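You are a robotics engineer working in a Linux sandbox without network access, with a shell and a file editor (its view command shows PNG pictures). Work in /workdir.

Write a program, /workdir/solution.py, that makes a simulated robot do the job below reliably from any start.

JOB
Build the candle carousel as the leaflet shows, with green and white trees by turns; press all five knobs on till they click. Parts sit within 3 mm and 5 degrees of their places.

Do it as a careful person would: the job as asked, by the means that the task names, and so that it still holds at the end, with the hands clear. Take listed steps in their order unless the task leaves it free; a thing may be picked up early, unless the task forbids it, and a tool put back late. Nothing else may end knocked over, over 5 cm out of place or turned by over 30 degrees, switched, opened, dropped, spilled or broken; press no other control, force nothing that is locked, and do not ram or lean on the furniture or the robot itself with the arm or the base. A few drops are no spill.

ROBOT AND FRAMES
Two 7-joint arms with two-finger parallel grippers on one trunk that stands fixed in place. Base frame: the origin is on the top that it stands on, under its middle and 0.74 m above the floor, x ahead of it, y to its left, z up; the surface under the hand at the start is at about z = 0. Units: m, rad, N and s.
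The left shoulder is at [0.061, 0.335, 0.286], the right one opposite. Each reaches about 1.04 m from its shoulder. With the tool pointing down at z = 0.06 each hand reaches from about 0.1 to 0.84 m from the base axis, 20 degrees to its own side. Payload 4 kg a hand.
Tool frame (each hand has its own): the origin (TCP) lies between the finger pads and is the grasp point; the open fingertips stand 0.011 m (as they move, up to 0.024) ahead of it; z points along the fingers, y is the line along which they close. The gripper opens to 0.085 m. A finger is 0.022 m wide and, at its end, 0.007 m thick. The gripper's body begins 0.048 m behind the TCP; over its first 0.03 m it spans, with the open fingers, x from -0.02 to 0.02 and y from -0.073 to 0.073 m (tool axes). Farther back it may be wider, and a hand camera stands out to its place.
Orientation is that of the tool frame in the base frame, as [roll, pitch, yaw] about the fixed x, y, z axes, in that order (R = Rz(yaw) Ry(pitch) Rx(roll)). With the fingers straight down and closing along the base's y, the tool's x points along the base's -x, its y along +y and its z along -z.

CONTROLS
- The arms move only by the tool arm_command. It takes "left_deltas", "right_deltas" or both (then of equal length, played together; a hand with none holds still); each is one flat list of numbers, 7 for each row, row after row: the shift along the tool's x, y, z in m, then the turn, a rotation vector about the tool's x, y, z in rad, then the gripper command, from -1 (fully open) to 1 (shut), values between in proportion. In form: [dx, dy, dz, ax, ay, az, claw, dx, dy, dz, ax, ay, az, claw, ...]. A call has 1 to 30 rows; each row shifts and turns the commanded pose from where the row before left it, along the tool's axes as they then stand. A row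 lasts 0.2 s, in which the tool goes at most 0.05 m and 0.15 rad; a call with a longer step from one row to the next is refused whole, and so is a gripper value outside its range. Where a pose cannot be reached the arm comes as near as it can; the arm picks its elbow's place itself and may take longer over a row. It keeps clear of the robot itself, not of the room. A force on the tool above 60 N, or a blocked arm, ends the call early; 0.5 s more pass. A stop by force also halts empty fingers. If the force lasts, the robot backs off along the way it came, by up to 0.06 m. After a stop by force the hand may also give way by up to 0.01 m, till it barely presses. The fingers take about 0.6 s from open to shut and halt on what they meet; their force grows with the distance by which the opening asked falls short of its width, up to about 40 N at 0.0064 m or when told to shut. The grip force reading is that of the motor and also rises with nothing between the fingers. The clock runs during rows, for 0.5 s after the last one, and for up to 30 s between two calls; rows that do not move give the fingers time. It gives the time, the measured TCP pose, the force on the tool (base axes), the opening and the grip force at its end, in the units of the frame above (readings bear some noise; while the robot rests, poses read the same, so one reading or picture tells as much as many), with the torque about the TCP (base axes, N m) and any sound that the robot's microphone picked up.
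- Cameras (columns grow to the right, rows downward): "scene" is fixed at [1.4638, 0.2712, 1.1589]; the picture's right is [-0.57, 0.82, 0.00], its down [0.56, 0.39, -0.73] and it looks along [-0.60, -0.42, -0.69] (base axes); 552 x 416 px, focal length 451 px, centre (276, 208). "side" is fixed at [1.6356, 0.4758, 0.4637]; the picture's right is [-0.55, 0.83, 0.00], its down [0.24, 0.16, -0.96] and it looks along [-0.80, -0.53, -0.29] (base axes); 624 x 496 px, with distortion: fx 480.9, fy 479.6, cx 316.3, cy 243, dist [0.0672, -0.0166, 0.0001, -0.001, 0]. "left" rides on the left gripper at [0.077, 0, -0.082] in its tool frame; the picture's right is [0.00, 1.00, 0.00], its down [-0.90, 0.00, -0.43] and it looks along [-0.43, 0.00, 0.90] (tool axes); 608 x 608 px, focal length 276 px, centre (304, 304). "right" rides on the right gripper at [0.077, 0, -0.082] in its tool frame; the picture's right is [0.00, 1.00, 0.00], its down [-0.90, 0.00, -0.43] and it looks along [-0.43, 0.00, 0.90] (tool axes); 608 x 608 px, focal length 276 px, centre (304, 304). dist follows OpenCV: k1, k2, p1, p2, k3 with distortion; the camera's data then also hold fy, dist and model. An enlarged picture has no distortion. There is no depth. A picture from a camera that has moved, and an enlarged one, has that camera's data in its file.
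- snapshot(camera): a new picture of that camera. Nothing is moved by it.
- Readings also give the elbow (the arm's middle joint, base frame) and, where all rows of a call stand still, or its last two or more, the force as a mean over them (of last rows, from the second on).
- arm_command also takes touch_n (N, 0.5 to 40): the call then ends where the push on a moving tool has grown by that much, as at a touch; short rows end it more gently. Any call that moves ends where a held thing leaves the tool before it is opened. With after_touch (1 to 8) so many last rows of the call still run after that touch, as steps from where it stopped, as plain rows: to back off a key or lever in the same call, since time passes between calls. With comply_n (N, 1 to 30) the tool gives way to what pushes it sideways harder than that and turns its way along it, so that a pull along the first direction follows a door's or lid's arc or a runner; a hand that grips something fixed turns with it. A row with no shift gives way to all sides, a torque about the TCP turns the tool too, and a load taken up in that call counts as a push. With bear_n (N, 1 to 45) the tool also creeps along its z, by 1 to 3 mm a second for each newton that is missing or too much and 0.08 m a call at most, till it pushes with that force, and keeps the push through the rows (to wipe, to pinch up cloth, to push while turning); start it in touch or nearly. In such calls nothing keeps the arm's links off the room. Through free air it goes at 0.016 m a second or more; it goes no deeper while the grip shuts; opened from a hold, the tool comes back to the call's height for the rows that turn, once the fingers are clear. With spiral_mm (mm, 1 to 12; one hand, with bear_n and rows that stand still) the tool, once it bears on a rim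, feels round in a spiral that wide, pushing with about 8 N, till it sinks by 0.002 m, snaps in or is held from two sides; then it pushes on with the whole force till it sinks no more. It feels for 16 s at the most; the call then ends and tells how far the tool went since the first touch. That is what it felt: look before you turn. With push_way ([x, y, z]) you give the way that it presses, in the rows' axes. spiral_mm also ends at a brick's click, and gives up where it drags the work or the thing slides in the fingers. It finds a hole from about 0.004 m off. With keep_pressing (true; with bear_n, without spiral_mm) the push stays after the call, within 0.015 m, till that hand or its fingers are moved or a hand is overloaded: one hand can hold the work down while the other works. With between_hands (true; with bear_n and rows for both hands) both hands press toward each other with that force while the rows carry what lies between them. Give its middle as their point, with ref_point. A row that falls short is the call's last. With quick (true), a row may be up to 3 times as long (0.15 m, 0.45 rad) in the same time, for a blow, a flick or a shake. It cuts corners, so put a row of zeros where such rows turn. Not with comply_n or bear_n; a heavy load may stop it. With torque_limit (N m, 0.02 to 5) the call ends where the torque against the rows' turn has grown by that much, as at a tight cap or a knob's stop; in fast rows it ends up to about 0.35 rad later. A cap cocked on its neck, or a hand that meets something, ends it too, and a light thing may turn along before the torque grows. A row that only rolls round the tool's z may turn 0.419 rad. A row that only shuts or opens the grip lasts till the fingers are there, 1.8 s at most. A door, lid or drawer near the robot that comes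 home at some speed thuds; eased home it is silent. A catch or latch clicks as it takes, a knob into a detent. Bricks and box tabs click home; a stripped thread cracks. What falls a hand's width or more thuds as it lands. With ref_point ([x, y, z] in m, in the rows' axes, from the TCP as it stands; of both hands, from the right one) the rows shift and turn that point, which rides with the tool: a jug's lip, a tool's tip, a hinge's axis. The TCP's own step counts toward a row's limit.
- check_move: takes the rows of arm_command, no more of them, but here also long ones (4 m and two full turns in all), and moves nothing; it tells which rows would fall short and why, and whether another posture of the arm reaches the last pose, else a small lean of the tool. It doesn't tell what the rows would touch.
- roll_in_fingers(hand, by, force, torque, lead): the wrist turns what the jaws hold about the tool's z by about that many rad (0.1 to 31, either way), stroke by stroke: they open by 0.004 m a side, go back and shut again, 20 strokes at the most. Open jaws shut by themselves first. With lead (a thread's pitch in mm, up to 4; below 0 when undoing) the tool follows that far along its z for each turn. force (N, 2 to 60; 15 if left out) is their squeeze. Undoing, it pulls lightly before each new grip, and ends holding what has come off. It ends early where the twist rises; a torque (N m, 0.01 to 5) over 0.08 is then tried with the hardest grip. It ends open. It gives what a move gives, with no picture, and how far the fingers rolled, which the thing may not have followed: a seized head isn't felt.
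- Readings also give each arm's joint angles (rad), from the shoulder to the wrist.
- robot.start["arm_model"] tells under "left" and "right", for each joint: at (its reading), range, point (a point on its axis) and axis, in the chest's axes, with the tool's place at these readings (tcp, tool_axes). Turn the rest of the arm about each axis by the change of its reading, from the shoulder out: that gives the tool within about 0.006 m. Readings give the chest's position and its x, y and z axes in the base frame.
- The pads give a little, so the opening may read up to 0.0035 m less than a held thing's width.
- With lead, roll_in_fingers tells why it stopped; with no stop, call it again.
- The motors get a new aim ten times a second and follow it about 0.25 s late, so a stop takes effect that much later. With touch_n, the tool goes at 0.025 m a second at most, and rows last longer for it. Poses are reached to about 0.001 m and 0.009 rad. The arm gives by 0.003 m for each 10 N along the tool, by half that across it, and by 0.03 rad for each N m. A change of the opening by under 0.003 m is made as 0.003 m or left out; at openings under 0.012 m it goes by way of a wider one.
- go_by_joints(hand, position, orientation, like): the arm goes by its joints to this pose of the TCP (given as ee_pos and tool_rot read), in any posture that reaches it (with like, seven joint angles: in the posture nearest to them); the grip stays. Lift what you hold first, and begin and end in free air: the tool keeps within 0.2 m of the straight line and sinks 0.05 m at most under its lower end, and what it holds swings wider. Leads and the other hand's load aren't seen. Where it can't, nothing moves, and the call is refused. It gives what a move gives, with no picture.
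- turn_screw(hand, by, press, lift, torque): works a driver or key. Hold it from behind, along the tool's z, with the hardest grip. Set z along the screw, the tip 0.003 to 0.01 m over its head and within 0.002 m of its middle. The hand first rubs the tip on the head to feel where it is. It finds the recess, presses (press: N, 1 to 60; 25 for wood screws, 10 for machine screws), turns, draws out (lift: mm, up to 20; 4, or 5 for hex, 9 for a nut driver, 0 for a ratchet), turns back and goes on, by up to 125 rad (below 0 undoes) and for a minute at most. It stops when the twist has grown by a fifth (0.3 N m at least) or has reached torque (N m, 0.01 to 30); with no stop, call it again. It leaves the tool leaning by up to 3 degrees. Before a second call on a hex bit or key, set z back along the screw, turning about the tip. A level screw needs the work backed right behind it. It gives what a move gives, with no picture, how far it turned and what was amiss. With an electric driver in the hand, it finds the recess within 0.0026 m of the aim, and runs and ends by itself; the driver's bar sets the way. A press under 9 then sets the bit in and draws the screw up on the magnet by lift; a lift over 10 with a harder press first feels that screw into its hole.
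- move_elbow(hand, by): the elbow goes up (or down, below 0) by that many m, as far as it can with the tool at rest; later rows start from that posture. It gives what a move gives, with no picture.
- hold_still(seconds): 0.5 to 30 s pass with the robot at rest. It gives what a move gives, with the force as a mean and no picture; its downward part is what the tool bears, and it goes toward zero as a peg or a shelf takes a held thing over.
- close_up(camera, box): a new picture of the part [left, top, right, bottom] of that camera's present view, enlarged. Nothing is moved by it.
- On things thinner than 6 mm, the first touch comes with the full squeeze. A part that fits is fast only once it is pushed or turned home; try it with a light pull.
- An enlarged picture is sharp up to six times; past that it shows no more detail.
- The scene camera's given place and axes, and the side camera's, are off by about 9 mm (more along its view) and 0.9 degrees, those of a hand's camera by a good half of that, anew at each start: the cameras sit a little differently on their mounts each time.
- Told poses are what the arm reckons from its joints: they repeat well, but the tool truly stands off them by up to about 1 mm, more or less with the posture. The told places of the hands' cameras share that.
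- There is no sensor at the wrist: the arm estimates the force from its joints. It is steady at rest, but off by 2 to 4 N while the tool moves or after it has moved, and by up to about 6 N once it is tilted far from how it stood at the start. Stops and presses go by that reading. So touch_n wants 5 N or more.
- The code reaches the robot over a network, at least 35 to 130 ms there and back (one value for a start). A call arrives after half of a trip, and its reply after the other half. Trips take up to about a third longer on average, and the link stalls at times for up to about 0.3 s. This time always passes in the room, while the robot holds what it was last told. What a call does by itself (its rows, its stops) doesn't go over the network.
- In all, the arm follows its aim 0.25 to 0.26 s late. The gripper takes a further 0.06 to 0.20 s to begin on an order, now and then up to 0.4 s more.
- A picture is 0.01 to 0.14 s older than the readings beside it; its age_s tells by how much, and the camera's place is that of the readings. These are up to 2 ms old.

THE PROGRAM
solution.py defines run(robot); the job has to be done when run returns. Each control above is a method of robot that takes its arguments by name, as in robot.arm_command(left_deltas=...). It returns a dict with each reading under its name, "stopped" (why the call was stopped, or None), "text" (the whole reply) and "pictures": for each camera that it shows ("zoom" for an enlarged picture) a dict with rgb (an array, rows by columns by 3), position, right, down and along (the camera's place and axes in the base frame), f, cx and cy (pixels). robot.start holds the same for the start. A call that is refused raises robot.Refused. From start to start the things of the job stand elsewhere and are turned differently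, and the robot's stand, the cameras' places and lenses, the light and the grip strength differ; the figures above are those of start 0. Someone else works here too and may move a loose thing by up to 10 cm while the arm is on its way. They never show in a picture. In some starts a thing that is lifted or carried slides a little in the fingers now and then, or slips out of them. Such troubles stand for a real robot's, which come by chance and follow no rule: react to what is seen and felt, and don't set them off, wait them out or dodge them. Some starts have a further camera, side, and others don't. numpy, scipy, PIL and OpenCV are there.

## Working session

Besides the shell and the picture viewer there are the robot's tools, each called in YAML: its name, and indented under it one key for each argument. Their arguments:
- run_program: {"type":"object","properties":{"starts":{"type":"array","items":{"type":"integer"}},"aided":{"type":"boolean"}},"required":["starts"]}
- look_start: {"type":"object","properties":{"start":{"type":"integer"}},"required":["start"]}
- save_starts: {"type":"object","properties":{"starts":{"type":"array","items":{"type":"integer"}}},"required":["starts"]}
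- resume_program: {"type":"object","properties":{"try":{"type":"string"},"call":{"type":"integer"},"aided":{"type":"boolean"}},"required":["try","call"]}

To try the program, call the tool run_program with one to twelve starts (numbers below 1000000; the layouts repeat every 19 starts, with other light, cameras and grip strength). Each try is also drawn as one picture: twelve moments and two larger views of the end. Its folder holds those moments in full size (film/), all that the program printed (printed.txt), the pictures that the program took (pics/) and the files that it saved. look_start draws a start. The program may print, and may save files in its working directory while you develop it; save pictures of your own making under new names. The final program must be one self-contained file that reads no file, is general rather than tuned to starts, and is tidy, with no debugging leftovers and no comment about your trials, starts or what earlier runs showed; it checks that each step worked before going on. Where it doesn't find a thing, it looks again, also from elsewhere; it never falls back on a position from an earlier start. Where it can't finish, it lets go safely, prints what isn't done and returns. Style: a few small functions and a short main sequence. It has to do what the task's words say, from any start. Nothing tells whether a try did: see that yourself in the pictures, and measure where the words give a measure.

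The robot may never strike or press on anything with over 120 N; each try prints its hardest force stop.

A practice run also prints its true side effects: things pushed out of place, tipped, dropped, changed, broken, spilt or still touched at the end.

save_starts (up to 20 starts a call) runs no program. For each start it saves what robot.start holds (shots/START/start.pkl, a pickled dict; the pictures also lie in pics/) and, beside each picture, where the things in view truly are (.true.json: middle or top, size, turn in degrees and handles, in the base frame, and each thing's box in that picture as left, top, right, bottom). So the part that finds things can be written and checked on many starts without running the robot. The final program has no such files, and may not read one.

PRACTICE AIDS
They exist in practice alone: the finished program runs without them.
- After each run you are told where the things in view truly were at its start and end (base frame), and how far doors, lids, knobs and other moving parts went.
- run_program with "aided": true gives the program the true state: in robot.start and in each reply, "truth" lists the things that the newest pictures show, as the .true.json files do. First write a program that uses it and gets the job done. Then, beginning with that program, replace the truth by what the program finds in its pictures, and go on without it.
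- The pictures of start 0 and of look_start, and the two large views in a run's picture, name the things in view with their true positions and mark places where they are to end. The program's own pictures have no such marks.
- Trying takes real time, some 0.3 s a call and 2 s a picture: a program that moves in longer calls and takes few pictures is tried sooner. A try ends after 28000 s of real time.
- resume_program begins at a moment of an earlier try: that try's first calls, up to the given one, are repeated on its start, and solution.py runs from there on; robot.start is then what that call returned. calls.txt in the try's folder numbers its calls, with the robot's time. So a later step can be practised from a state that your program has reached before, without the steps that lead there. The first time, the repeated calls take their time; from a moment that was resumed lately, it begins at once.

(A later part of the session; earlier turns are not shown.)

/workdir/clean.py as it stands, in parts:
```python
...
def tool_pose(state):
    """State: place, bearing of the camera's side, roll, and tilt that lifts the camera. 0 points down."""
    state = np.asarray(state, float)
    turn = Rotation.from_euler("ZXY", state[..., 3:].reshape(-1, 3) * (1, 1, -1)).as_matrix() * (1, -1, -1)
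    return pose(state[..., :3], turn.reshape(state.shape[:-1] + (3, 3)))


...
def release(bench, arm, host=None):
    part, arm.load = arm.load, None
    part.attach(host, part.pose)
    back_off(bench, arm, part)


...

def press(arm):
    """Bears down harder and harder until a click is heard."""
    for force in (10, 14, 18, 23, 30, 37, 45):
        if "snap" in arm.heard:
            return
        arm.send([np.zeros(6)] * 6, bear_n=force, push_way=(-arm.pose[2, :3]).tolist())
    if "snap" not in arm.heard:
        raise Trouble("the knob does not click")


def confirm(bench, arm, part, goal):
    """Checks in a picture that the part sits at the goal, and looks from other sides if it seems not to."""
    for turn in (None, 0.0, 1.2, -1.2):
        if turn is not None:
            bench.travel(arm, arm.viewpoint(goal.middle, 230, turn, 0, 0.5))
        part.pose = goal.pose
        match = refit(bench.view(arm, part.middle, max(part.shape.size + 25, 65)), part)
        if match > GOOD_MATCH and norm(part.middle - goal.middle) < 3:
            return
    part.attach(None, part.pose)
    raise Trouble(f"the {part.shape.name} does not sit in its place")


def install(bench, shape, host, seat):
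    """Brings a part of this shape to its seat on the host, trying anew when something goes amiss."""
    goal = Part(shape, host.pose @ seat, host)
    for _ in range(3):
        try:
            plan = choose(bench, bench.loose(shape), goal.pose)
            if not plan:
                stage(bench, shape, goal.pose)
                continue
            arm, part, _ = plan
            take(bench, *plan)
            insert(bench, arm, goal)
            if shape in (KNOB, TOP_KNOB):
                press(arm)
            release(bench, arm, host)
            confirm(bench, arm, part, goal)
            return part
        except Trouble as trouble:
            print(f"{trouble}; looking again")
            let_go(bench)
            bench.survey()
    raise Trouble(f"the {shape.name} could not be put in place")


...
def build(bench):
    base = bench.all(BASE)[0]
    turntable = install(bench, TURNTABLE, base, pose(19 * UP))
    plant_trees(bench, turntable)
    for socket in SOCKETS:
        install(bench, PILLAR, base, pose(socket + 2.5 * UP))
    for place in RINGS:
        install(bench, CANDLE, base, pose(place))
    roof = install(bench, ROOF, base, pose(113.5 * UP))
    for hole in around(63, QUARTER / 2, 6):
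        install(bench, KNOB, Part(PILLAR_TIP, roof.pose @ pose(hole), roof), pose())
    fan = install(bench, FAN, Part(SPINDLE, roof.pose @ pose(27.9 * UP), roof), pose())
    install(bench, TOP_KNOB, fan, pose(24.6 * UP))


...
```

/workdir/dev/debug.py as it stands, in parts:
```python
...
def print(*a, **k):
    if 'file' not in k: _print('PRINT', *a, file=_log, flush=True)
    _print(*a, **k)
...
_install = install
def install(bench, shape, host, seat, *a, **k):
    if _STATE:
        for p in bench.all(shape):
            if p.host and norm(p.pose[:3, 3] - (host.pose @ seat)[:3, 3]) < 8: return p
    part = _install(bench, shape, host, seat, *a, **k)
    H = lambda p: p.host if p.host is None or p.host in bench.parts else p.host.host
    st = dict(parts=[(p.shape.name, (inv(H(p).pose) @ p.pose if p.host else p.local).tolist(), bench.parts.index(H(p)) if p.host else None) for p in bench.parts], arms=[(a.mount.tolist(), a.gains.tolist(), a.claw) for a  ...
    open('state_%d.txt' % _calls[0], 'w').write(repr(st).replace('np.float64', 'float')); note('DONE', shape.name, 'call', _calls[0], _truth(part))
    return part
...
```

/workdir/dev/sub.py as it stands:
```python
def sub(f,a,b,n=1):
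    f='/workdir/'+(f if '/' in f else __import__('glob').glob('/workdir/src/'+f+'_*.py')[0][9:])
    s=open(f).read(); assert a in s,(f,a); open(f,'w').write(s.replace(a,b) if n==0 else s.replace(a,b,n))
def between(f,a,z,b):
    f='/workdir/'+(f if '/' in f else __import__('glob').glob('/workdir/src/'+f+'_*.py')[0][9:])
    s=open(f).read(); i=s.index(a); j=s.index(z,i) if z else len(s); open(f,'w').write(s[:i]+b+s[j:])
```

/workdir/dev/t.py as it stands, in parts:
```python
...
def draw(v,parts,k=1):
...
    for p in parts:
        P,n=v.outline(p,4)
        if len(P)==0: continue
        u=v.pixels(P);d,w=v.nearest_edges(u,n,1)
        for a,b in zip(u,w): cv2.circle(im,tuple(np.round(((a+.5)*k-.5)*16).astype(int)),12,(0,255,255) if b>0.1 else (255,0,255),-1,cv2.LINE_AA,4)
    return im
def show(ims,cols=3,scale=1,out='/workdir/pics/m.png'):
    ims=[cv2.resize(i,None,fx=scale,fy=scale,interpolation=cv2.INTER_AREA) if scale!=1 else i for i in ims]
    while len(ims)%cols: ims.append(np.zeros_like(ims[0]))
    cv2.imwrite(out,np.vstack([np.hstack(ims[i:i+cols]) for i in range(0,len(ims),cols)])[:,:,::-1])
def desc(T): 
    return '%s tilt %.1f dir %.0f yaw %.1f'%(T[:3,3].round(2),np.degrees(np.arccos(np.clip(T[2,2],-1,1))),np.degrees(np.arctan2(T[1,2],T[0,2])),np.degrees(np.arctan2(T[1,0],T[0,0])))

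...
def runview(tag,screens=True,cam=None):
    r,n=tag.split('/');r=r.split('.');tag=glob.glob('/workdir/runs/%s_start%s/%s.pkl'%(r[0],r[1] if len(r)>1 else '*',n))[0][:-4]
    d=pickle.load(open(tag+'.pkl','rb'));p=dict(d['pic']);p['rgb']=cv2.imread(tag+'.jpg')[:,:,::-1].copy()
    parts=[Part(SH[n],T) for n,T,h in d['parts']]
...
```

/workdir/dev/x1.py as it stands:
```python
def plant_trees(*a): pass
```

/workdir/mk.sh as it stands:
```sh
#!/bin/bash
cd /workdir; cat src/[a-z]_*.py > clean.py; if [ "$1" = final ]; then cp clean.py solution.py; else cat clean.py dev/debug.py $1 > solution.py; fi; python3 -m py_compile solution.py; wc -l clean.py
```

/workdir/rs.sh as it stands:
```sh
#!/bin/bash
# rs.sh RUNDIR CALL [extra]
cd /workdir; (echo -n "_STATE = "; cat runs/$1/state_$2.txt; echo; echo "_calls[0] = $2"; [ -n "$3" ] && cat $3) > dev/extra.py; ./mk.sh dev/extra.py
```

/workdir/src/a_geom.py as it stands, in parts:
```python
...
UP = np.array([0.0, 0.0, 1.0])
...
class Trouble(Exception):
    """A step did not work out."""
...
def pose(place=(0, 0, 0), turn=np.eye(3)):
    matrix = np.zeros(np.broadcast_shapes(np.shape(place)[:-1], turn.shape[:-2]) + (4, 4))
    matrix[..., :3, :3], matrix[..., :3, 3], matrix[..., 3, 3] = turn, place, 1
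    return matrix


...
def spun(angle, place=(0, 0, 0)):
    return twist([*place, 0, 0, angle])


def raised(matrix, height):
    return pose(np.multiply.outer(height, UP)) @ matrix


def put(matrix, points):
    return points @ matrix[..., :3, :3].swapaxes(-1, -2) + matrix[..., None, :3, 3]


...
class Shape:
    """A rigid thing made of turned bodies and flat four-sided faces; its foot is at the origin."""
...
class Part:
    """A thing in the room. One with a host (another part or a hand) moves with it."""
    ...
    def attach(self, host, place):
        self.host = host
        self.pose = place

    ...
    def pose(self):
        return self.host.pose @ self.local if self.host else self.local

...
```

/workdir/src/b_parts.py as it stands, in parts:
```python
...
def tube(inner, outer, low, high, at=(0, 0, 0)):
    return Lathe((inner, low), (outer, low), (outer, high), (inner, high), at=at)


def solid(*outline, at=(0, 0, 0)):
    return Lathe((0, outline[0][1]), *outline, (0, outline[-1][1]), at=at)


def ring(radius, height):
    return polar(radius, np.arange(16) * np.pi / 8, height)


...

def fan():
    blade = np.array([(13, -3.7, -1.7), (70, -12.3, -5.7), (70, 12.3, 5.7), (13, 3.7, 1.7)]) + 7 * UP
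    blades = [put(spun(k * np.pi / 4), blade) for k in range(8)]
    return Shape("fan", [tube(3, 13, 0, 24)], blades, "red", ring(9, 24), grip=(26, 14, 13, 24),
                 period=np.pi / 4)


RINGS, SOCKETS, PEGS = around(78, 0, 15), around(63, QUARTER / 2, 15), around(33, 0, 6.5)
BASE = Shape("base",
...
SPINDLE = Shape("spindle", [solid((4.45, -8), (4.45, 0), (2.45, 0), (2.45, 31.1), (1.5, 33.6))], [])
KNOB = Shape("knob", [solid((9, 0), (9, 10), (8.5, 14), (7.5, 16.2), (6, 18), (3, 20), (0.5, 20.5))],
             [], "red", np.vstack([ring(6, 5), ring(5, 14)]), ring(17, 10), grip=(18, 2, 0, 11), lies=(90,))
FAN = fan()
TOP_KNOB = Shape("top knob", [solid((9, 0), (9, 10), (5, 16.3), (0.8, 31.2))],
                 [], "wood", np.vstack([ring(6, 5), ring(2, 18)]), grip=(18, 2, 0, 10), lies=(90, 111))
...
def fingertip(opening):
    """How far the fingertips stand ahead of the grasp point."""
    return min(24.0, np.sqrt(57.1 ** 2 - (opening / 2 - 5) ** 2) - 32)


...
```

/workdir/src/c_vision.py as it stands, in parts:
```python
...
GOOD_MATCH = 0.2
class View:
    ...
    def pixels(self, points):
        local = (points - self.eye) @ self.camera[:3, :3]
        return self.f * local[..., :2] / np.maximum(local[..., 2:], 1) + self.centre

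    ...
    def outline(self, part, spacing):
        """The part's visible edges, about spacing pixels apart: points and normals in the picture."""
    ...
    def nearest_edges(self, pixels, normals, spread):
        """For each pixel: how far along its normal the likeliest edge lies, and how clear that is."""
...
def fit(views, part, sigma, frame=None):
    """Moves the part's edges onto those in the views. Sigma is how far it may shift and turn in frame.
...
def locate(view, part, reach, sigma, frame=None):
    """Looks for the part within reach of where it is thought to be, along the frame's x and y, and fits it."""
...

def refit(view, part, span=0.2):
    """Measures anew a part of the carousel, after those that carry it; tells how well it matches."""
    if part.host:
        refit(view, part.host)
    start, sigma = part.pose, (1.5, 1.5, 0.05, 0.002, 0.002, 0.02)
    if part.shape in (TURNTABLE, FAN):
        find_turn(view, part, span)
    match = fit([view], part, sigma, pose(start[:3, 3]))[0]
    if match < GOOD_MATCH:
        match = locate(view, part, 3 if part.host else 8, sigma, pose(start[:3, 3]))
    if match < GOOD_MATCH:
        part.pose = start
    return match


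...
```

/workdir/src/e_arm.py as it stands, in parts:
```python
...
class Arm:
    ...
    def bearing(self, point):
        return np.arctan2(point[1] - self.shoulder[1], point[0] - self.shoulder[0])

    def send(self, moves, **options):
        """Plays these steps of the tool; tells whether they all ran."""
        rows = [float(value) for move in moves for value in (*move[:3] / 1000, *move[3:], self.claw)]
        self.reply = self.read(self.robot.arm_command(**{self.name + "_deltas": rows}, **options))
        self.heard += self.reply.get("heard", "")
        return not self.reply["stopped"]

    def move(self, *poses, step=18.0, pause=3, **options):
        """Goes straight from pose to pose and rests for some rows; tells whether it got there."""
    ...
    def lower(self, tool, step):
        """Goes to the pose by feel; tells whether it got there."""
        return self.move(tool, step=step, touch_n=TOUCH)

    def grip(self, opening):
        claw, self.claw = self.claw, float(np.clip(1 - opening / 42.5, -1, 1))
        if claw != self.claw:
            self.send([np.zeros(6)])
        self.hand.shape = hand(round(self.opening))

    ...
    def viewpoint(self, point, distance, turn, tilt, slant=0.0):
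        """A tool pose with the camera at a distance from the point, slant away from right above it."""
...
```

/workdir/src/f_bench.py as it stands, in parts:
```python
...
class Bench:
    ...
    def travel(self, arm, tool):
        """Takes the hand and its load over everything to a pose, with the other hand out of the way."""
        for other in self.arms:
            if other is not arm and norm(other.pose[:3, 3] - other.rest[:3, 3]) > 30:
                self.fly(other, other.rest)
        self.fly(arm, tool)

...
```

```bash
cd /workdir && cat dev/sub.py && PYTHONPATH=dev python3 - <<'EOF'
from sub import *
between('g','def press(arm):','def confirm(','''def press(bench, arm, knob):
    """Bears down on the knob with a fingertip, harder and harder, until a click is heard."""
    top = put(knob.pose, 2 * knob.shape.middle)[0]
    tool = tool_pose([*top, arm.bearing(top), 0, 0]) @ pose((0, 3.5, -fingertip(0)))
    for force in (20, 30, 38, 45):
        if "snap" in arm.heard:
            break
        bench.travel(arm, raised(tool, 16))
        arm.grip(0)
        arm.lower(raised(tool, -2), 2)
        arm.send([np.zeros(6)] * 6, bear_n=force)
        arm.move(raised(tool, 20))
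    return "snap" in arm.heard


''')
sub('g','''            if shape in (KNOB, TOP_KNOB):
                press(arm)
            release(bench, arm, host)
            confirm(bench, arm, part, goal)
''','''            release(bench, arm, host)
            confirm(bench, arm, part, goal)
            if shape in (KNOB, TOP_KNOB) and not press(bench, arm, part):
                print(f"not done: a {shape.name} did not click")
''')
sub('g','''    goal = Part(shape, host.pose @ seat, host)
    for _ in range(3):''','''    goal = Part(shape, host.pose @ seat, host)
    for _ in range(5):''')
EOF
./rs.sh 014_start13 381 dev/x1.py
```

```text
def sub(f,a,b,n=1):
    f='/workdir/'+(f if '/' in f else __import__('glob').glob('/workdir/src/'+f+'_*.py')[0][9:])
    s=open(f).read(); assert a in s,(f,a); open(f,'w').write(s.replace(a,b) if n==0 else s.replace(a,b,n))
def between(f,a,z,b):
    f='/workdir/'+(f if '/' in f else __import__('glob').glob('/workdir/src/'+f+'_*.py')[0][9:])
    s=open(f).read(); i=s.index(a); j=s.index(z,i) if z else len(s); open(f,'w').write(s[:i]+b+s[j:])
1120 clean.py
```

resume_program:
  try: "014_start13"
  call: 381
  aided: true

```text
start 13: the program ran to its end; ended at 1489 s after 377 calls; force stops 0; side effects: none; picture: runs/016_start13/film.png
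truly, at the start (base frame, m): carousel base middle [0.601, -0.025, 0.017], turned 91.0 degrees; carousel turntable middle [0.545, 0.173, 0.084], turned 0.0 degrees; wooden tree middle [0.591, -0.405, 0.033], turned 0.0 degrees; carousel pillar middle [0.524, -0.404, 0.063], turned 0.0 degrees; carousel candle middle [0.724, -0.406, 0.015], turned 0.0 degrees; wooden tree middle [0.593, -0.293, 0.033], turned -53.0 degrees; carousel pillar middle [0.525, -0.338, 0.063], turned 0.0 degrees; carousel candle middle [0.725, -0.339, 0.015], turned 0.0 degrees; wooden tree middle [0.591, -0.338, 0.033], turned 0.0 degrees; carousel pillar middle [0.525, -0.271, 0.063], turned 0.0 degrees; carousel candle middle [0.725, -0.272, 0.015], turned 0.0 degrees; wooden tree middle [0.612, -0.187, 0.033], turned -168.0 degrees; carousel pillar middle [0.526, -0.204, 0.063], turned 0.0 degrees; carousel candle middle [0.726, -0.206, 0.015], turned 0.0 degrees; carousel roof middle [0.554, 0.327, 0.016], turned 90.0 degrees; carousel fan middle [0.69, 0.21, 0.018], turned 0.0 degrees
truly, at the end (base frame, m): carousel base middle [0.601, -0.025, 0.017], turned 91.0 degrees; carousel turntable middle [0.602, -0.025, 0.097], turned 2.0 degrees; wooden tree middle [0.569, -0.026, 0.053], turned 136.0 degrees; carousel pillar middle [0.647, -0.069, 0.073], turned 0.0 degrees; carousel candle middle [0.602, -0.102, 0.025], turned -172.0 degrees; wooden tree middle [0.603, -0.057, 0.053], turned -143.0 degrees; carousel pillar middle [0.558, -0.07, 0.073], turned 1.0 degrees; carousel candle middle [0.523, -0.026, 0.025], turned 87.0 degrees; wooden tree middle [0.634, -0.024, 0.053], turned 61.0 degrees; carousel pillar middle [0.556, 0.019, 0.073], turned 1.0 degrees; carousel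 candle middle [0.6, 0.054, 0.025], turned 20.0 degrees; wooden tree middle [0.6, 0.008, 0.053], turned 15.0 degrees; carousel pillar middle [0.646, 0.02, 0.073], turned -45.0 degrees; carousel candle middle [0.68, -0.024, 0.025], turned 89.0 degrees; carousel roof middle [0.601, -0.025, 0.123], turned 1.0 degrees; carousel fan middle [0.693, 0.212, 0.018], turned -137.0 degrees
the fan and its place are not both to be seen; looking again
the fan and its place are not both to be seen; looking again
the fan and its place are not both to be seen; looking again
the fan and its place are not both to be seen; looking again
the fan and its place are not both to be seen; looking again
ose @ pose(27.9 * UP), roof), pose())
  File "solution.py", line 1183, in install
    part = _install(bench, shape, host, seat, *a, **k)
  File "solution.py", line 1066, in install
    raise Trouble(f"the {shape.name} could not be put in place")
<run_path>.Trouble: the fan could not be put in place
```

```bash
cd /workdir; ./lg 016 13 CHOOSE 2000 200 | grep -E "bear_n|heard|DONE" | head -30; ./lg 016 13 "CHOOSE fan" 22 250 | grep -v 'by fly'
```

```text
 r t758 6 {'bear_n': 20} [652 -69.9 163.3] [24.2 -0.1 1.1] err [3.6 1.4 -1.8] F [-1.1 -0.6 18.6] w 0 {'heard': 'snap'} by install
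DONE knob call 411 
 r t797 6 {'bear_n': 20} [649.1 18.2 163.4] [31.1 -0.3 1.2] err [2.4 1.6 -1.6] F [-2 -0.1 19] w 0 {'heard': 'snap'} by install
DONE knob call 436 
 r t842 6 {'bear_n': 20} [561 18.2 163.3] [35 0 1] err [3.2 1.9 -1.4] F [-0.8 -1.1 19.2] w 0 {'heard': 'snap'} by install
DONE knob call 462 
 r t884 6 {'bear_n': 20} [561.8 -72.6 163.4] [27.5 0 0.7] err [2 0.5 -1.3] F [-2.4 -1.8 19.7] w 0 {'heard': 'snap'} by install
DONE knob call 487 
CHOOSE fan goal [601.5 -25.7 140.2] tilt 0.1 dir -138 yaw -88.8 ('left' '[689.8 209.4 6] tilt 0 dir 130 yaw -0.3' 'grasp' '[687.6 209.4 40.8] [-0.3 0 5]') 0.3s
v013 left by reach_around zoom 1.7 real 311
 locate v013 fan m 0.38 tint 1.00 [690.2 209.8 6] tilt 0 dir -76 yaw 0.1 moved [0.4 0.4 0] TRUE err [0.2 -0.2 0] tilt 0 yaw 0
 l t907 3 [688.4 209.6 48] [0 0.1 5.1] err [0.3 -0.2 0.2] F [-0.7 0.5 1.9] w 36 by reach_around
 l t908 5 {'touch_n': 6} [688 209.9 40.9] [0 -0.3 4.7] err [-0.1 0.1 0.1] F [0.3 1.3 1.3] w 36 by lower
 l t909 1 [688 209.8 41.1] [0 -0.3 4.7] err [0 -0.1 0.2] F [0.1 1.2 1.6] w 24.8 by reach_around
v014 left by sight zoom 2 real 328
 locate v014 fan m 0.22 tint 1.00 [601.2 -26.3 196.7] tilt 0.7 dir -177 yaw -44.7 moved [-0.1 -0.1 -0.1] TRUE err [0 -0.3 -0.3] tilt 1 yaw -45
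 refit v014 base m 0.67 tint 0.00 [601.2 -25.4 -0.4] tilt 0.1 dir 77 yaw -0.4 moved [-0.4 0.4 0] TRUE err [0.2 -0.4 -0.4] tilt 0 yaw 91
 refit v014 roof m 0.51 tint 0.00 [601.3 -25.1 112.3] tilt 0.1 dir -139 yaw -88.9 moved [0.1 0.1 0] TRUE err [0.3 -0.1 -0.7] tilt 0 yaw 1
 refit v014 spindle m 0.00 [601.2 -25.1 140.2] tilt 0.1 dir -139 yaw -88.9 
PRINT the fan and its place are not both to be seen; looking again
```

```bash
cd /workdir/dev && python3 ov.py 2 1.0 016.13/v014 016.13/v014- 016.13/v013 016.13/v012; cat ov.py; cat t.py
```

```text
from t import *
# usage: ov.py cols scale tags...   draws the recorded fits
ims=[]
for t in sys.argv[3:]:
    v=runview(t.rstrip('-'));ps=[Part(SH[n],T) for n,B,T,m in v.d['fits']]
    names={p.shape.name for p in ps}
    v.screens=[s for s in v.screens if not any(s.shape is p.shape and norm(s.middle-p.middle)<15 for p in ps)]
    im=draw(v,[] if t[-1]=='-' else ps);cv2.putText(im,t,(5,15),0,.5,(255,255,0),1);ims.append(im)
show(ims,int(sys.argv[1]),float(sys.argv[2]))
import sys,pickle,glob,time,json
src=''.join(open(f).read() for f in sorted(glob.glob('/workdir/src/[a-z]_*.py')))
open('/workdir/dev/sol.py','w').write(src)
sys.path.insert(0,'/workdir/dev');sys.path.insert(0,'/workdir')
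from sol import *
np.set_printoptions(precision=2,suppress=True,linewidth=200)
CAL=pickle.load(open('/workdir/dev/cal0.pkl','rb'))
for k in CAL: CAL[k]=CAL[k].copy();CAL[k][:3,3]*=1e3
def oldview(tag,arm=None,screens=(),hand_too=True):
    d=pickle.load(open('/workdir/'+tag+'.pkl','rb'));d['rgb']=cv2.imread('/workdir/'+tag+'.png')[:,:,::-1].copy()
    cam=pose(np.array(d['position'])*1e3,Rotation.from_matrix(np.column_stack([d['right'],d['down'],d['along']])).as_matrix())
    if arm: cam=cam@CAL[arm]
    sc=list(screens)
    if 'p' in d and hand_too: sc.append(Part(hand(round(d.get('w',.085)*1e3)),pose(np.array(d['p'])*1e3,d['R'])))
    v=View(d,cam,sc);v.rgb=d['rgb'];v.d=d;return v
def draw(v,parts,k=1):
    im=cv2.resize(v.raw,None,fx=k,fy=k,interpolation=cv2.INTER_CUBIC)
    for p in parts:
        P,n=v.outline(p,4)
        if len(P)==0: continue
        u=v.pixels(P);d,w=v.nearest_edges(u,n,1)
        for a,b in zip(u,w): cv2.circle(im,tuple(np.round(((a+.5)*k-.5)*16).astype(int)),12,(0,255,255) if b>0.1 else (255,0,255),-1,cv2.LINE_AA,4)
    return im
def show(ims,cols=3,scale=1,out='/workdir/pics/m.png'):
    ims=[cv2.resize(i,None,fx=scale,fy=scale,interpolation=cv2.INTER_AREA) if scale!=1 else i for i in ims]
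    while len(ims)%cols: ims.append(np.zeros_like(ims[0]))
    cv2.imwrite(out,np.vstack([np.hstack(ims[i:i+cols]) for i in range(0,len(ims),cols)])[:,:,::-1])
def desc(T): 
    return '%s tilt %.1f dir %.0f yaw %.1f'%(T[:3,3].round(2),np.degrees(np.arccos(np.clip(T[2,2],-1,1))),np.degrees(np.arctan2(T[1,2],T[0,2])),np.degrees(np.arctan2(T[1,0],T[0,0])))

SH={s.name:s for s in globals().values() if isinstance(s,Shape)}
def runview(tag,screens=True,cam=None):
    r,n=tag.split('/');r=r.split('.');tag=glob.glob('/workdir/runs/%s_start%s/%s.pkl'%(r[0],r[1] if len(r)>1 else '*',n))[0][:-4]
    d=pickle.load(open(tag+'.pkl','rb'));p=dict(d['pic']);p['rgb']=cv2.imread(tag+'.jpg')[:,:,::-1].copy()
    parts=[Part(SH[n],T) for n,T,h in d['parts']]
    v=View(p,d['camera'] if cam is None else cam,d.get('gains',1),(parts if screens else [])+[Part(hand(round(d['opening'])),d['tool'])]);v.raw=p['rgb'];v.d=d;v.parts=parts;return v
def rectify(v,x0,x1,y0,y1,z,k=1):
    X,Y=np.meshgrid(np.arange(x1,x0,-1/k),np.arange(y1,y0,-1/k),indexing='ij')
    u=v.pixels(np.stack([X,Y,0*X+z],-1)).astype(np.float32)
    return cv2.remap(v.raw,u,None,cv2.INTER_LINEAR)
```

View /workdir/pics/m.png

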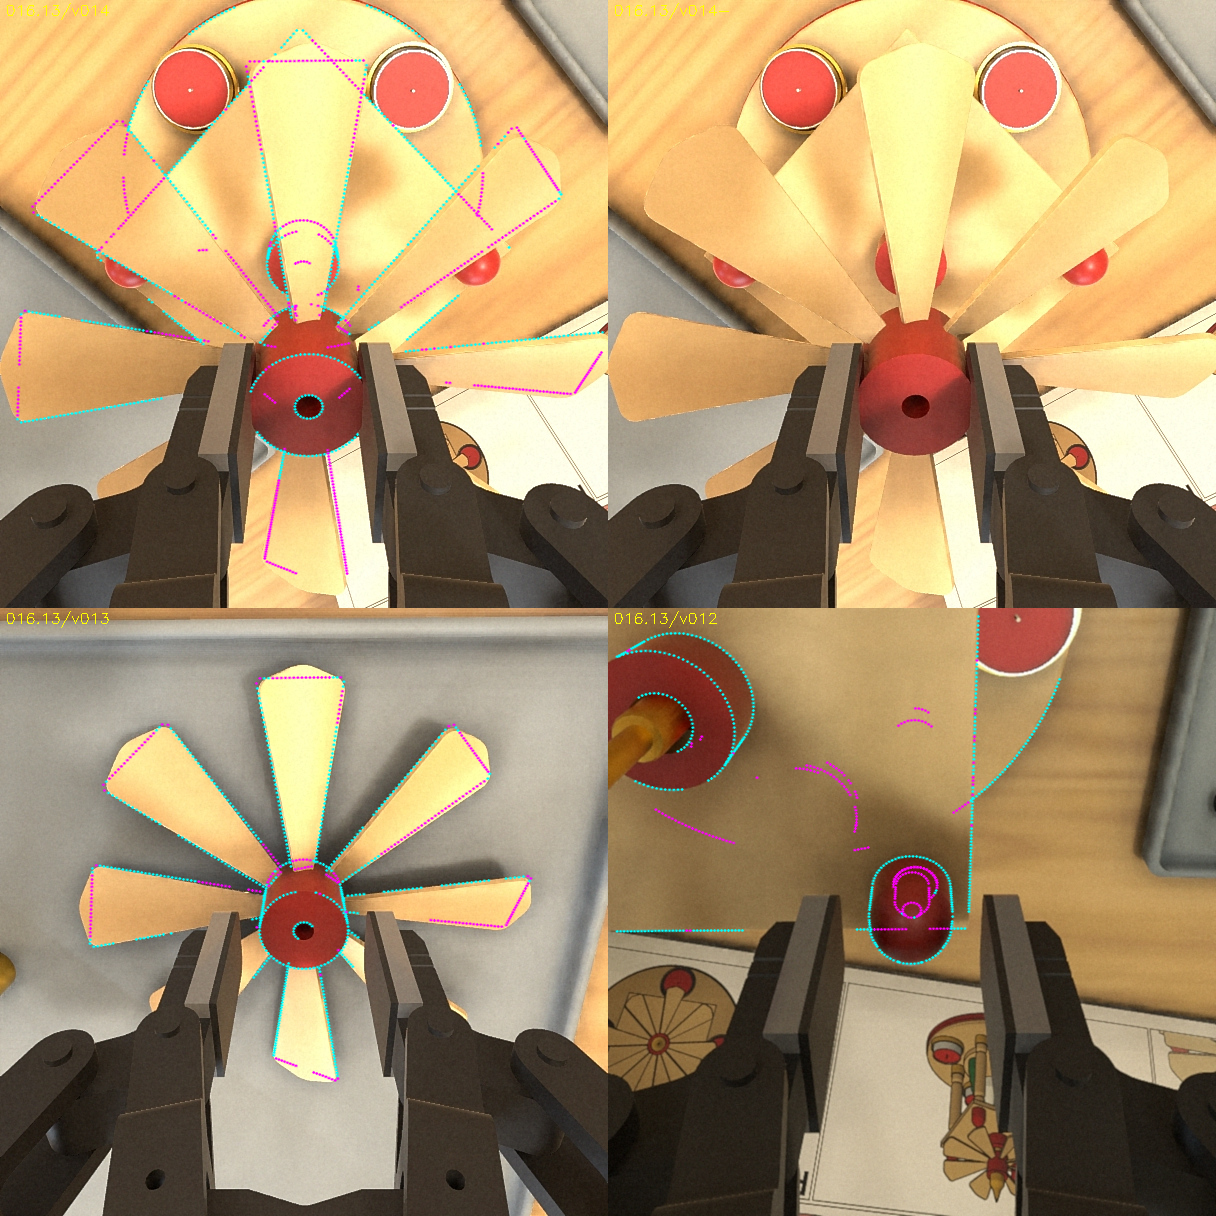

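```bash
cd /workdir && PYTHONPATH=dev python3 - <<'EOF'
from sub import *
between('b','def fan():','RINGS, SOCKETS','''def fan():
    blade = np.array([(13, -3.7, -1.7), (70, -12.3, -5.7), (75, 0, 0), (70, 12.3, 5.7), (13, 3.7, 1.7)]) + 7 * UP
    blades = [put(spun(k * np.pi / 4), blade) for k in range(8)]
    return Shape("fan", [tube(3, 13, 0, 24)], [blade[[0, 1, 3, 4]] for blade in blades], "red", ring(9, 24),
                 crisp=blades, grip=(26, 14, 13, 24), period=np.pi / 4)


''')
sub('b','KNOB = Shape("knob"','SPINDLE_TIP = Shape("spindle\'s tip", [solid((2.45, 0), (2.45, 7.1), (1.5, 9.6))], [])\nKNOB = Shape("knob"')
sub('c','def refit(view, part, span=0.2):','def refit(view, part, span=0.4):')
between('g','def confirm(','def install(','''def close_views(bench, arm, part):
    """Yields views of a part of the carousel: from where the hand is, then from three sides."""
    middle = part.middle
    for turn in (None, 0.0, 1.2, -1.2):
        if turn is not None:
            bench.travel(arm, arm.viewpoint(middle, 230, turn, 0, 0.5))
        yield bench.view(arm, middle, max(part.shape.size + 25, 65))


def confirm(bench, arm, part, goal):
    """Checks in a picture that the part sits at the goal, and looks from other sides if it seems not to."""
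    for view in close_views(bench, arm, goal):
        part.pose = goal.pose
        if refit(view, part) > GOOD_MATCH and norm(part.middle - goal.middle) < 3:
            return
    part.attach(None, part.pose)
    raise Trouble(f"the {part.shape.name} does not sit in its place")


def find_spindle(bench, roof):
    """The fan's seat on the roof. It is measured beforehand, because the held fan hides it."""
    spindle = Part(SPINDLE, roof.pose @ pose(27.9 * UP), roof)
    for view in itertools.islice(close_views(bench, bench.left, spindle), 1, None):
        if refit(view, spindle) > GOOD_MATCH:
            break
    return spindle.local


''')
sub('g','''    fan = install(bench, FAN, Part(SPINDLE, roof.pose @ pose(27.9 * UP), roof), pose())
    install(bench, TOP_KNOB, fan, pose(24.6 * UP))''','''    fan = install(bench, FAN, roof, find_spindle(bench, roof))
    install(bench, TOP_KNOB, Part(SPINDLE_TIP, fan.pose @ pose(24 * UP), fan), pose(0.6 * UP))''')
EOF
cd dev; cat > q1.py <<'EOF'
from t import *
ims=[]
for tag in ['016.13/v013','016.13/v014']:
    v=runview(tag)
    p=[q for q in v.parts if q.shape is FAN][0]
    m=locate(v,p,4,(1,1,.3,.01,.01,.05)); print(m,desc(p.pose)); ims.append(draw(v,[p]))
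show(ims,2,0.8)
EOF
python3 q1.py; grep -n "locate v... fan" ../runs/016_start13/log.txt | cut -c1-150
```

```text
0.46152863512642134 [689.2  209.76   5.56] tilt 0.1 dir 70 yaw -0.3
0.253379904229164 [601.06 -25.8  196.73] tilt 0.4 dir -97 yaw -45.0
160:    locate v013 fan m 0.38 tint 1.00 [690.2, 209.8, 6.0] tilt 0.0 dir -76 yaw 0.1 moved [0.4, 0.4, -0.0] TRUE err [0.2, -0.2, -0.0] tilt 0 yaw 0.0
168:    locate v014 fan m 0.22 tint 1.00 [601.2, -26.3, 196.7] tilt 0.7 dir -177 yaw -44.7 moved [-0.1, -0.1, -0.1] TRUE err [0.0, -0.3, -0.3] tilt 1 
234:    locate v020 fan m 0.38 tint 1.00 [690.4, 210.3, 6.0] tilt 0.0 dir -76 yaw 0.6 moved [0.7, 0.4, -0.0] TRUE err [0.4, -0.7, -0.0] tilt 0 yaw 1.0
242:    locate v021 fan m 0.19 tint 1.00 [601.2, -25.6, 197.4] tilt 0.4 dir -166 yaw -32.9 moved [-0.1, -0.5, 0.0] TRUE err [-0.9, -0.6, -0.6] tilt 1 
307:    locate v027 fan m 0.38 tint 1.00 [691.5, 210.5, 5.9] tilt 0.0 dir -68 yaw 0.4 moved [0.8, 0.3, -0.0] TRUE err [0.5, -0.5, -0.1] tilt 0 yaw 0.0
315:    locate v028 fan m 0.22 tint 1.00 [600.5, -24.9, 197.8] tilt 1.2 dir -81 yaw -45.0 moved [-0.7, 0.9, -0.1] TRUE err [-0.5, -0.2, -0.2] tilt 1 y
388:    locate v035 fan m 0.40 tint 1.00 [692.8, 211.1, 6.0] tilt 0.0 dir 22 yaw 44.9 moved [0.7, 0.3, -0.0] TRUE err [-0.2, 0.1, -0.0] tilt 0 yaw 0.0
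396:    locate v036 fan m 0.24 tint 1.00 [601.5, -25.6, 197.3] tilt 0.9 dir -133 yaw -44.8 moved [0.0, -0.0, -0.0] TRUE err [-0.6, -0.7, -0.7] tilt 0 
461:    locate v042 fan m 0.38 tint 1.00 [693.3, 211.5, 6.0] tilt 0.0 dir -5 yaw 43.3 moved [0.2, 0.6, -0.0] TRUE err [0.3, -0.5, 0.0] tilt 0 yaw -137
469:    locate v043 fan m 0.24 tint 1.00 [601.2, -26.3, 197.4] tilt 0.5 dir -100 yaw -44.4 moved [0.0, 0.0, -0.1] TRUE err [0.2, -0.4, 0.4] tilt 0 yaw
```

View /workdir/pics/m.png

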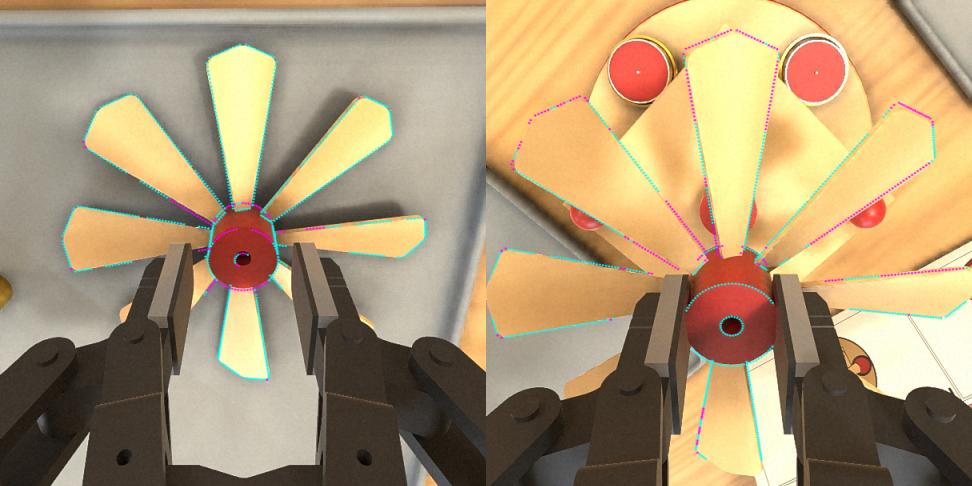

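```bash
cd /workdir/dev; cat > q2.py <<'EOF'
from t import *
from scipy.optimize import minimize
HUB=Shape("hub",[tube(3,13,0,24)],[])
data=[]
for n in [13,20,27,35,42,14,21,28,36,43]:
    v=runview('016.13/v%03d'%n)
    T=[f for f in v.d['fits'] if f[0]=='fan'][0][2]
    v.screens=v.screens[-1:]
    p=Part(HUB,T.copy()); m=fit([v],p,(1,1,.05,.002,.002,.001))[0]; print(n,round(m,2),(p.pose-T)[:3,3].round(2)); data.append((v,p.pose))
def mk(x):
    z,w0,w1,pitch,r1,r2=x;c,s=np.cos(pitch),np.sin(pitch)
    blade=np.array([(13,-w0*c,-w0*s),(r1,-w1*c,-w1*s),(r2,0,0),(r1,w1*c,w1*s),(13,w0*c,w0*s)])+z*UP
    return [put(spun(k*np.pi/4),blade) for k in range(8)]
def score(x):
    sh=Shape('b',[tube(3,13,0,24)],[],crisp=mk(x));tot=0
    for v,T in data:
        p=Part(sh,T.copy()); fit([v],p,(.01,.01,.01,.002,.002,.03)); P,n=v.outline(p,4); tot+=v.nearest_edges(v.pixels(P),n,1)[1].mean()
    return -tot/len(data)
x0=np.array([7,4.07,13.55,0.434,70,75]);print(score(x0))
r=minimize(lambda d:score(x0+d*[1,.5,.5,.05,1,1]),np.zeros(6),method='Nelder-Mead',options=dict(maxfev=160,initial_simplex=np.vstack([np.zeros(6),-np.eye(6)])))
x=x0+r.x*[1,.5,.5,.05,1,1];print(x,r.fun,mk(x)[0])
sh=Shape('b',[tube(3,13,0,24)],[],crisp=mk(x))
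for v,T in data:
    p=Part(sh,T.copy());m=fit([v],p,(1,1,.1,.01,.01,.03))[0];print(round(m,2),(p.pose-T)[:3,3].round(2))
EOF
time python3 q2.py
```

```text
13 0.48 [ 0.15  0.03 -0.  ]
20 0.48 [ 0.14  0.01 -0.  ]
27 0.48 [ 0.18  0.03 -0.  ]
35 0.52 [ 0.06  0.04 -0.  ]
42 0.45 [ 0.09  0.07 -0.  ]
14 0.51 [ 0.23  0.11 -0.  ]
21 0.45 [ 0.35  0.3  -0.  ]
28 0.37 [ 0.33 -0.42 -0.  ]
36 0.49 [ 0.31  0.13 -0.  ]
43 0.47 [ 0.15  0.02 -0.  ]
-0.3073516998735279
[ 7.96  3.48 13.43  0.36 68.7  73.86] -0.4662017000959852 [[ 13.    -3.26   6.75]
 [ 68.7  -12.58   3.28]
 [ 73.86   0.     7.96]
 [ 68.7   12.58  12.65]
 [ 13.     3.26   9.18]]
0.6 [-0.07 -0.01  0.02]
0.6 [-0.09  0.02  0.01]
0.6 [-0.11 -0.01  0.01]
0.62 [0.02 0.03 0.03]
0.6 [-0.07 -0.02  0.01]
0.38 [ 0.15  0.06 -0.  ]
0.4 [ 0.23  0.24 -0.  ]
0.35 [ 0.28 -0.08 -0.  ]
0.36 [-0.17 -0.13 -0.02]
0.35 [-0.06 -0.09 -0.02]
real	1m11.653s
user	1m10.913s
sys	0m0.140s
```

```bash
cd /workdir && PYTHONPATH=dev python3 - <<'EOF'
from sub import *
sub('b','''    blade = np.array([(13, -3.7, -1.7), (70, -12.3, -5.7), (75, 0, 0), (70, 12.3, 5.7), (13, 3.7, 1.7)]) + 7 * UP''',
'''    blade = np.array([(13, -3.3, 6.8), (68.7, -12.6, 3.3), (73.9, 0, 8), (68.7, 12.6, 12.7), (13, 3.3, 9.2)])''')
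EOF
./rs.sh 016_start13 487 dev/x1.py
```

```text
1136 clean.py
```

resume_program:
  try: "016_start13"
  call: 487
  aided: true

```text
start 13: the program ran to its end; ended at 2102 s after 659 calls; force stops 0; side effects: none; picture: runs/017_start13/film.png
truly, at the start (base frame, m): carousel base middle [0.601, -0.025, 0.017], turned 91.0 degrees; carousel turntable middle [0.545, 0.173, 0.084], turned 0.0 degrees; wooden tree middle [0.591, -0.405, 0.033], turned 0.0 degrees; carousel pillar middle [0.524, -0.404, 0.063], turned 0.0 degrees; carousel candle middle [0.724, -0.406, 0.015], turned 0.0 degrees; wooden tree middle [0.593, -0.293, 0.033], turned -53.0 degrees; carousel pillar middle [0.525, -0.338, 0.063], turned 0.0 degrees; carousel candle middle [0.725, -0.339, 0.015], turned 0.0 degrees; wooden tree middle [0.591, -0.338, 0.033], turned 0.0 degrees; carousel pillar middle [0.525, -0.271, 0.063], turned 0.0 degrees; carousel candle middle [0.725, -0.272, 0.015], turned 0.0 degrees; wooden tree middle [0.612, -0.187, 0.033], turned -168.0 degrees; carousel pillar middle [0.526, -0.204, 0.063], turned 0.0 degrees; carousel candle middle [0.726, -0.206, 0.015], turned 0.0 degrees; carousel roof middle [0.554, 0.327, 0.016], turned 90.0 degrees; carousel fan middle [0.69, 0.21, 0.018], turned 0.0 degrees
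truly, at the end (base frame, m): carousel base middle [0.601, -0.025, 0.017], turned 91.0 degrees; carousel turntable middle [0.627, 0.09, 0.067], turned -14.0 degrees; wooden tree middle [0.62, 0.092, 0.009], turned -118.0 degrees; carousel pillar middle [0.663, 0.079, 0.115], turned -21.0 degrees; carousel candle middle [0.602, -0.102, 0.025], turned -172.0 degrees; wooden tree middle [0.653, 0.074, 0.019], turned 0.0 degrees; carousel pillar middle [0.556, 0.095, 0.018], turned 159.0 degrees; carousel candle middle [0.523, -0.026, 0.025], turned 87.0 degrees; wooden tree middle [0.632, 0.049, 0.025], turned -116.0 degrees; carousel pillar middle [0.584, 0.106, 0.022], turned -20.0 degrees; carousel candle middle [0.6, 0.054, 0.024], turned 21.0 degrees; wooden tree middle [0.61, 0.058, 0.042], turned -150.0 degrees; carousel pillar middle [0.673, 0.068, 0.025], turned -12.0 degrees; carousel candle middle [0.68, -0.024, 0.025], turned 89.0 degrees; carousel roof middle [0.64, 0.14, 0.068], turned -21.0 degrees; carousel fan middle [0.651, 0.171, 0.072], turned -36.0 degrees
the fan does not go into its place; looking again
no fan lies so that it can be put in place; looking again
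no fan lies so that it can be put in place; looking again
no fan lies so that it can be put in place; looking again
no fan lies so that it can be put in place; looking again
FAN, roof, find_spindle(bench, roof))
  File "solution.py", line 1199, in install
    part = _install(bench, shape, host, seat, *a, **k)
  File "solution.py", line 1082, in install
    raise Trouble(f"the {shape.name} could not be put in place")
<run_path>.Trouble: the fan could not be put in place
```

```bash
cd /workdir; ./lg 017 13 "v001" 48 250 | grep -v "refit v... base"
```

```text
v001 left by close_views zoom 4.2 real 294
 r t886 1 [559.9 -73.3 163.7] [27.5 -0.1 0.2] err [-2 -0.8 -11.2] F [-0.4 -0.9 4.6] w 0 by fly
 r t892 26 [471.7 -430 369.7] [0.3 -0.3 -0.3] err [1.7 0 -0.3] F [-1.1 1.2 -2.3] w 0 by fly
 r t893 4 [470.2 -429.7 369.3] [-0.2 0 0] err [0.2 0.3 -0.7] F [-1.2 0.8 -2] w 0 by fly
 l t894 1 [470.3 429.6 370.1] [0.1 0 0.1] err [0.1 0 -0.1] F [0.3 0.5 0.4] w 36 by fly
 l t901 30 [607.1 13.1 288.7] [-29.8 0.1 -0.1] err [-0.4 -0.3 0.9] F [0.2 1.5 0.8] w 36 by fly
 l t902 4 [622.4 -36.1 278.5] [-33.3 -0.1 0.2] err [-3 6.3 1.3] F [0.4 0.3 -0.1] w 36 by fly
 l t906 4 [624.5 -40.2 272.8] [-33.8 0.1 0.5] err [-1.3 1.9 -0.8] F [0.6 -0.8 0.6] w 36 by fly
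v002 left by close_views zoom 3.9 real 322
 refit v002 roof m 0.48 tint 1.00 [601.4 -24.4 112.3] tilt 0.1 dir -160 yaw -88.8 moved [0.5 0.9 0] TRUE err [-0.6 -0.4 -0.7] tilt 0 yaw 1
 refit v002 spindle m 0.02 [601.4 -24.4 140.2] tilt 0.1 dir -160 yaw -88.8 
 l t907 1 [624.5 -40.2 273] [-33.8 0.1 0.5] err [0 0 0.1] F [0.6 -0.9 0.6] w 36 by fly
 l t910 11 [625.7 -9.2 274.1] [34.9 0 -0.1] err [0.1 -0.2 0.5] F [-0.4 0.4 0.7] w 36 by fly
 l t911 4 [625.6 -9.3 273.7] [34.8 0.2 0.4] err [0 -0.3 0.1] F [0.6 0.9 0.9] w 36 by fly
v003 left by close_views zoom 3.9 real 328
 refit v003 roof m 0.49 tint 1.00 [600.9 -24.7 112.3] tilt 0.1 dir -150 yaw -88.9 moved [-0.2 -0.7 0] TRUE err [-1.1 -0.7 -0.7] tilt 0 yaw 1
 refit v003 spindle m 0.41 [600.9 -25.3 140.2] tilt 0.1 dir -149 yaw -88.9 moved [0.1 -0.6 0] 
CHOOSE fan goal [600.9 -25.3 140.2] tilt 0.1 dir -149 yaw -88.9 ('left' '[689.8 209.4 6] tilt 0 dir 130 yaw -0.3' 'grasp' '[687.7 208.9 40.8] [14.7 0 5]') 0.3s
 l t912 1 [625.6 -9.3 273.6] [34.8 0.2 0.4] err [0 0 -0.1] F [0.6 0.9 0.9] w 36 by fly
 l t919 30 [685.5 202 75.4] [15.6 0 4.8] err [-0.3 -0.1 -0.9] F [0.7 0 0.4] w 36 by fly
 l t920 1 [686.9 208.5 68.4] [15 0 4.8] err [-0.5 -0.3 -0.2] F [0.3 0.9 1.6] w 36 by fly
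 l t921 4 [688.3 209.1 55.8] [14.6 -0.4 5.1] err [0.6 0.2 0] F [-0.2 0.6 0.7] w 36 by fly
v004 left by reach_around zoom 1.7 real 339
 locate v004 fan m 0.60 tint 1.00 [690.1 209.8 6] tilt 0 dir -23 yaw -0.1 moved [0.3 0.4 0] TRUE err [0.1 -0.2 0] tilt 0 yaw 0
 l t922 3 [688.1 209.2 48.2] [14.9 0.2 5] err [0.1 0 0.4] F [1.4 0.2 0.9] w 36 by reach_around
 l t924 5 {'touch_n': 6} [688 209 40.3] [14.9 0.2 5] err [0 -0.2 -0.5] F [0.6 1.3 2.2] w 36 by lower
 l t925 1 [688.1 208.9 40.4] [14.9 0.2 5] err [0.1 -0.1 0.1] F [0.4 1.3 2.6] w 26 by reach_around
 l t926 1 [687.5 209 55.4] [14.9 0.2 5] err [-0.6 0.1 0.2] F [-0.2 0.8 0.4] w 26 by fly
 l t932 27 [599.9 -23 232.8] [-74 0.1 5.2] err [-0.3 0.3 1.3] F [0.5 1.4 0.4] w 26 by fly
 l t934 4 [600.8 -22.1 231.2] [-73.9 0.1 5.2] err [0.6 1.2 -0.3] F [0.2 1.1 0] w 26 by fly
v005 left by sight zoom 2.1 real 358
 locate v005 fan m 0.39 tint 1.00 [601.5 -24.3 196.5] tilt 0.3 dir 102 yaw -88.9 moved [0 -0.1 -0.3] TRUE err [0.5 -0.3 -0.5] tilt 0 yaw -89
 refit v005 roof m 0.37 tint 1.00 [601.7 -24.5 112.3] tilt 0.2 dir -150 yaw -88.7 moved [0 0.1 0] TRUE err [-0.3 -0.5 -0.7] tilt 0 yaw 1
 l t935 3 [600.8 -23.3 215.4] [-73.5 0.2 4.6] err [-0.2 -0.2 -0.4] F [-0.7 1.4 0.2] w 26 by insert
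 l t936 2 [601.2 -22.7 213.1] [-73.9 0.3 4.6] err [0.2 0.4 0.3] F [-0.6 0 0.6] w 26 by insert
 l t939 29 {'touch_n': 6} [601.2 -23.6 205.5] [-73.9 0.4 4.7] err [0.2 -0.5 31.3] F [0.3 1.1 1.3] w 26 stopped in row 9 (left hand): the force on the tool changed by as much as was asked; the commanded pose now li by lower
 l t940 5 [600.3 -22.4 231.6] [-73.4 0.4 4.8] err [-0.7 0.7 -0.2] F [0.7 1 -1.6] w 26 by insert
v006 left by sight zoom 2.1 real 376
 locate v006 fan m 0.41 tint 1.00 [601.1 -24.3 196.8] tilt 0.3 dir -177 yaw -88.3 moved [0 0 -0.1] TRUE err [0.1 -0.3 -0.2] tilt 0 yaw -88
 refit v006 roof m 0.23 tint 1.00 [601.7 -24.3 112.3] tilt 0.2 dir -150 yaw -88.8 moved [0.2 0.1 0] TRUE err [0.7 -0.4 -4.7] tilt 0 yaw 1
 l t942 3 [601.4 -23 215.9] [-73.9 0 5.1] err [0.4 0.1 0] F [0.2 0.9 -1.2] w 26 by insert
 l t943 2 [601.3 -23.5 213.7] [-73.9 0.4 4.8] err [0.3 -0.4 0.8] F [0.5 -0.4 -0.4] w 26 by insert
 l t945 30 {'touch_n': 6} [601.4 -23.7 205.6] [-73.9 0.4 4.8] err [0.4 -0.6 31.2] F [0.4 -0.2 1.8] w 26 stopped in row 9 (left hand): the force on the tool changed by as much as was asked; the commanded pose now li by lower
 l t947 5 [600.4 -22.9 231.3] [-73.8 0.2 4.5] err [-0.6 0.2 -0.6] F [0.8 0.6 -1.3] w 26 by insert
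```

```bash
cd /workdir/dev && python3 ov.py 2 0.9 017.13/v001 017.13/v003 017.13/v004 017.13/v005
```

```text
(no output)
```

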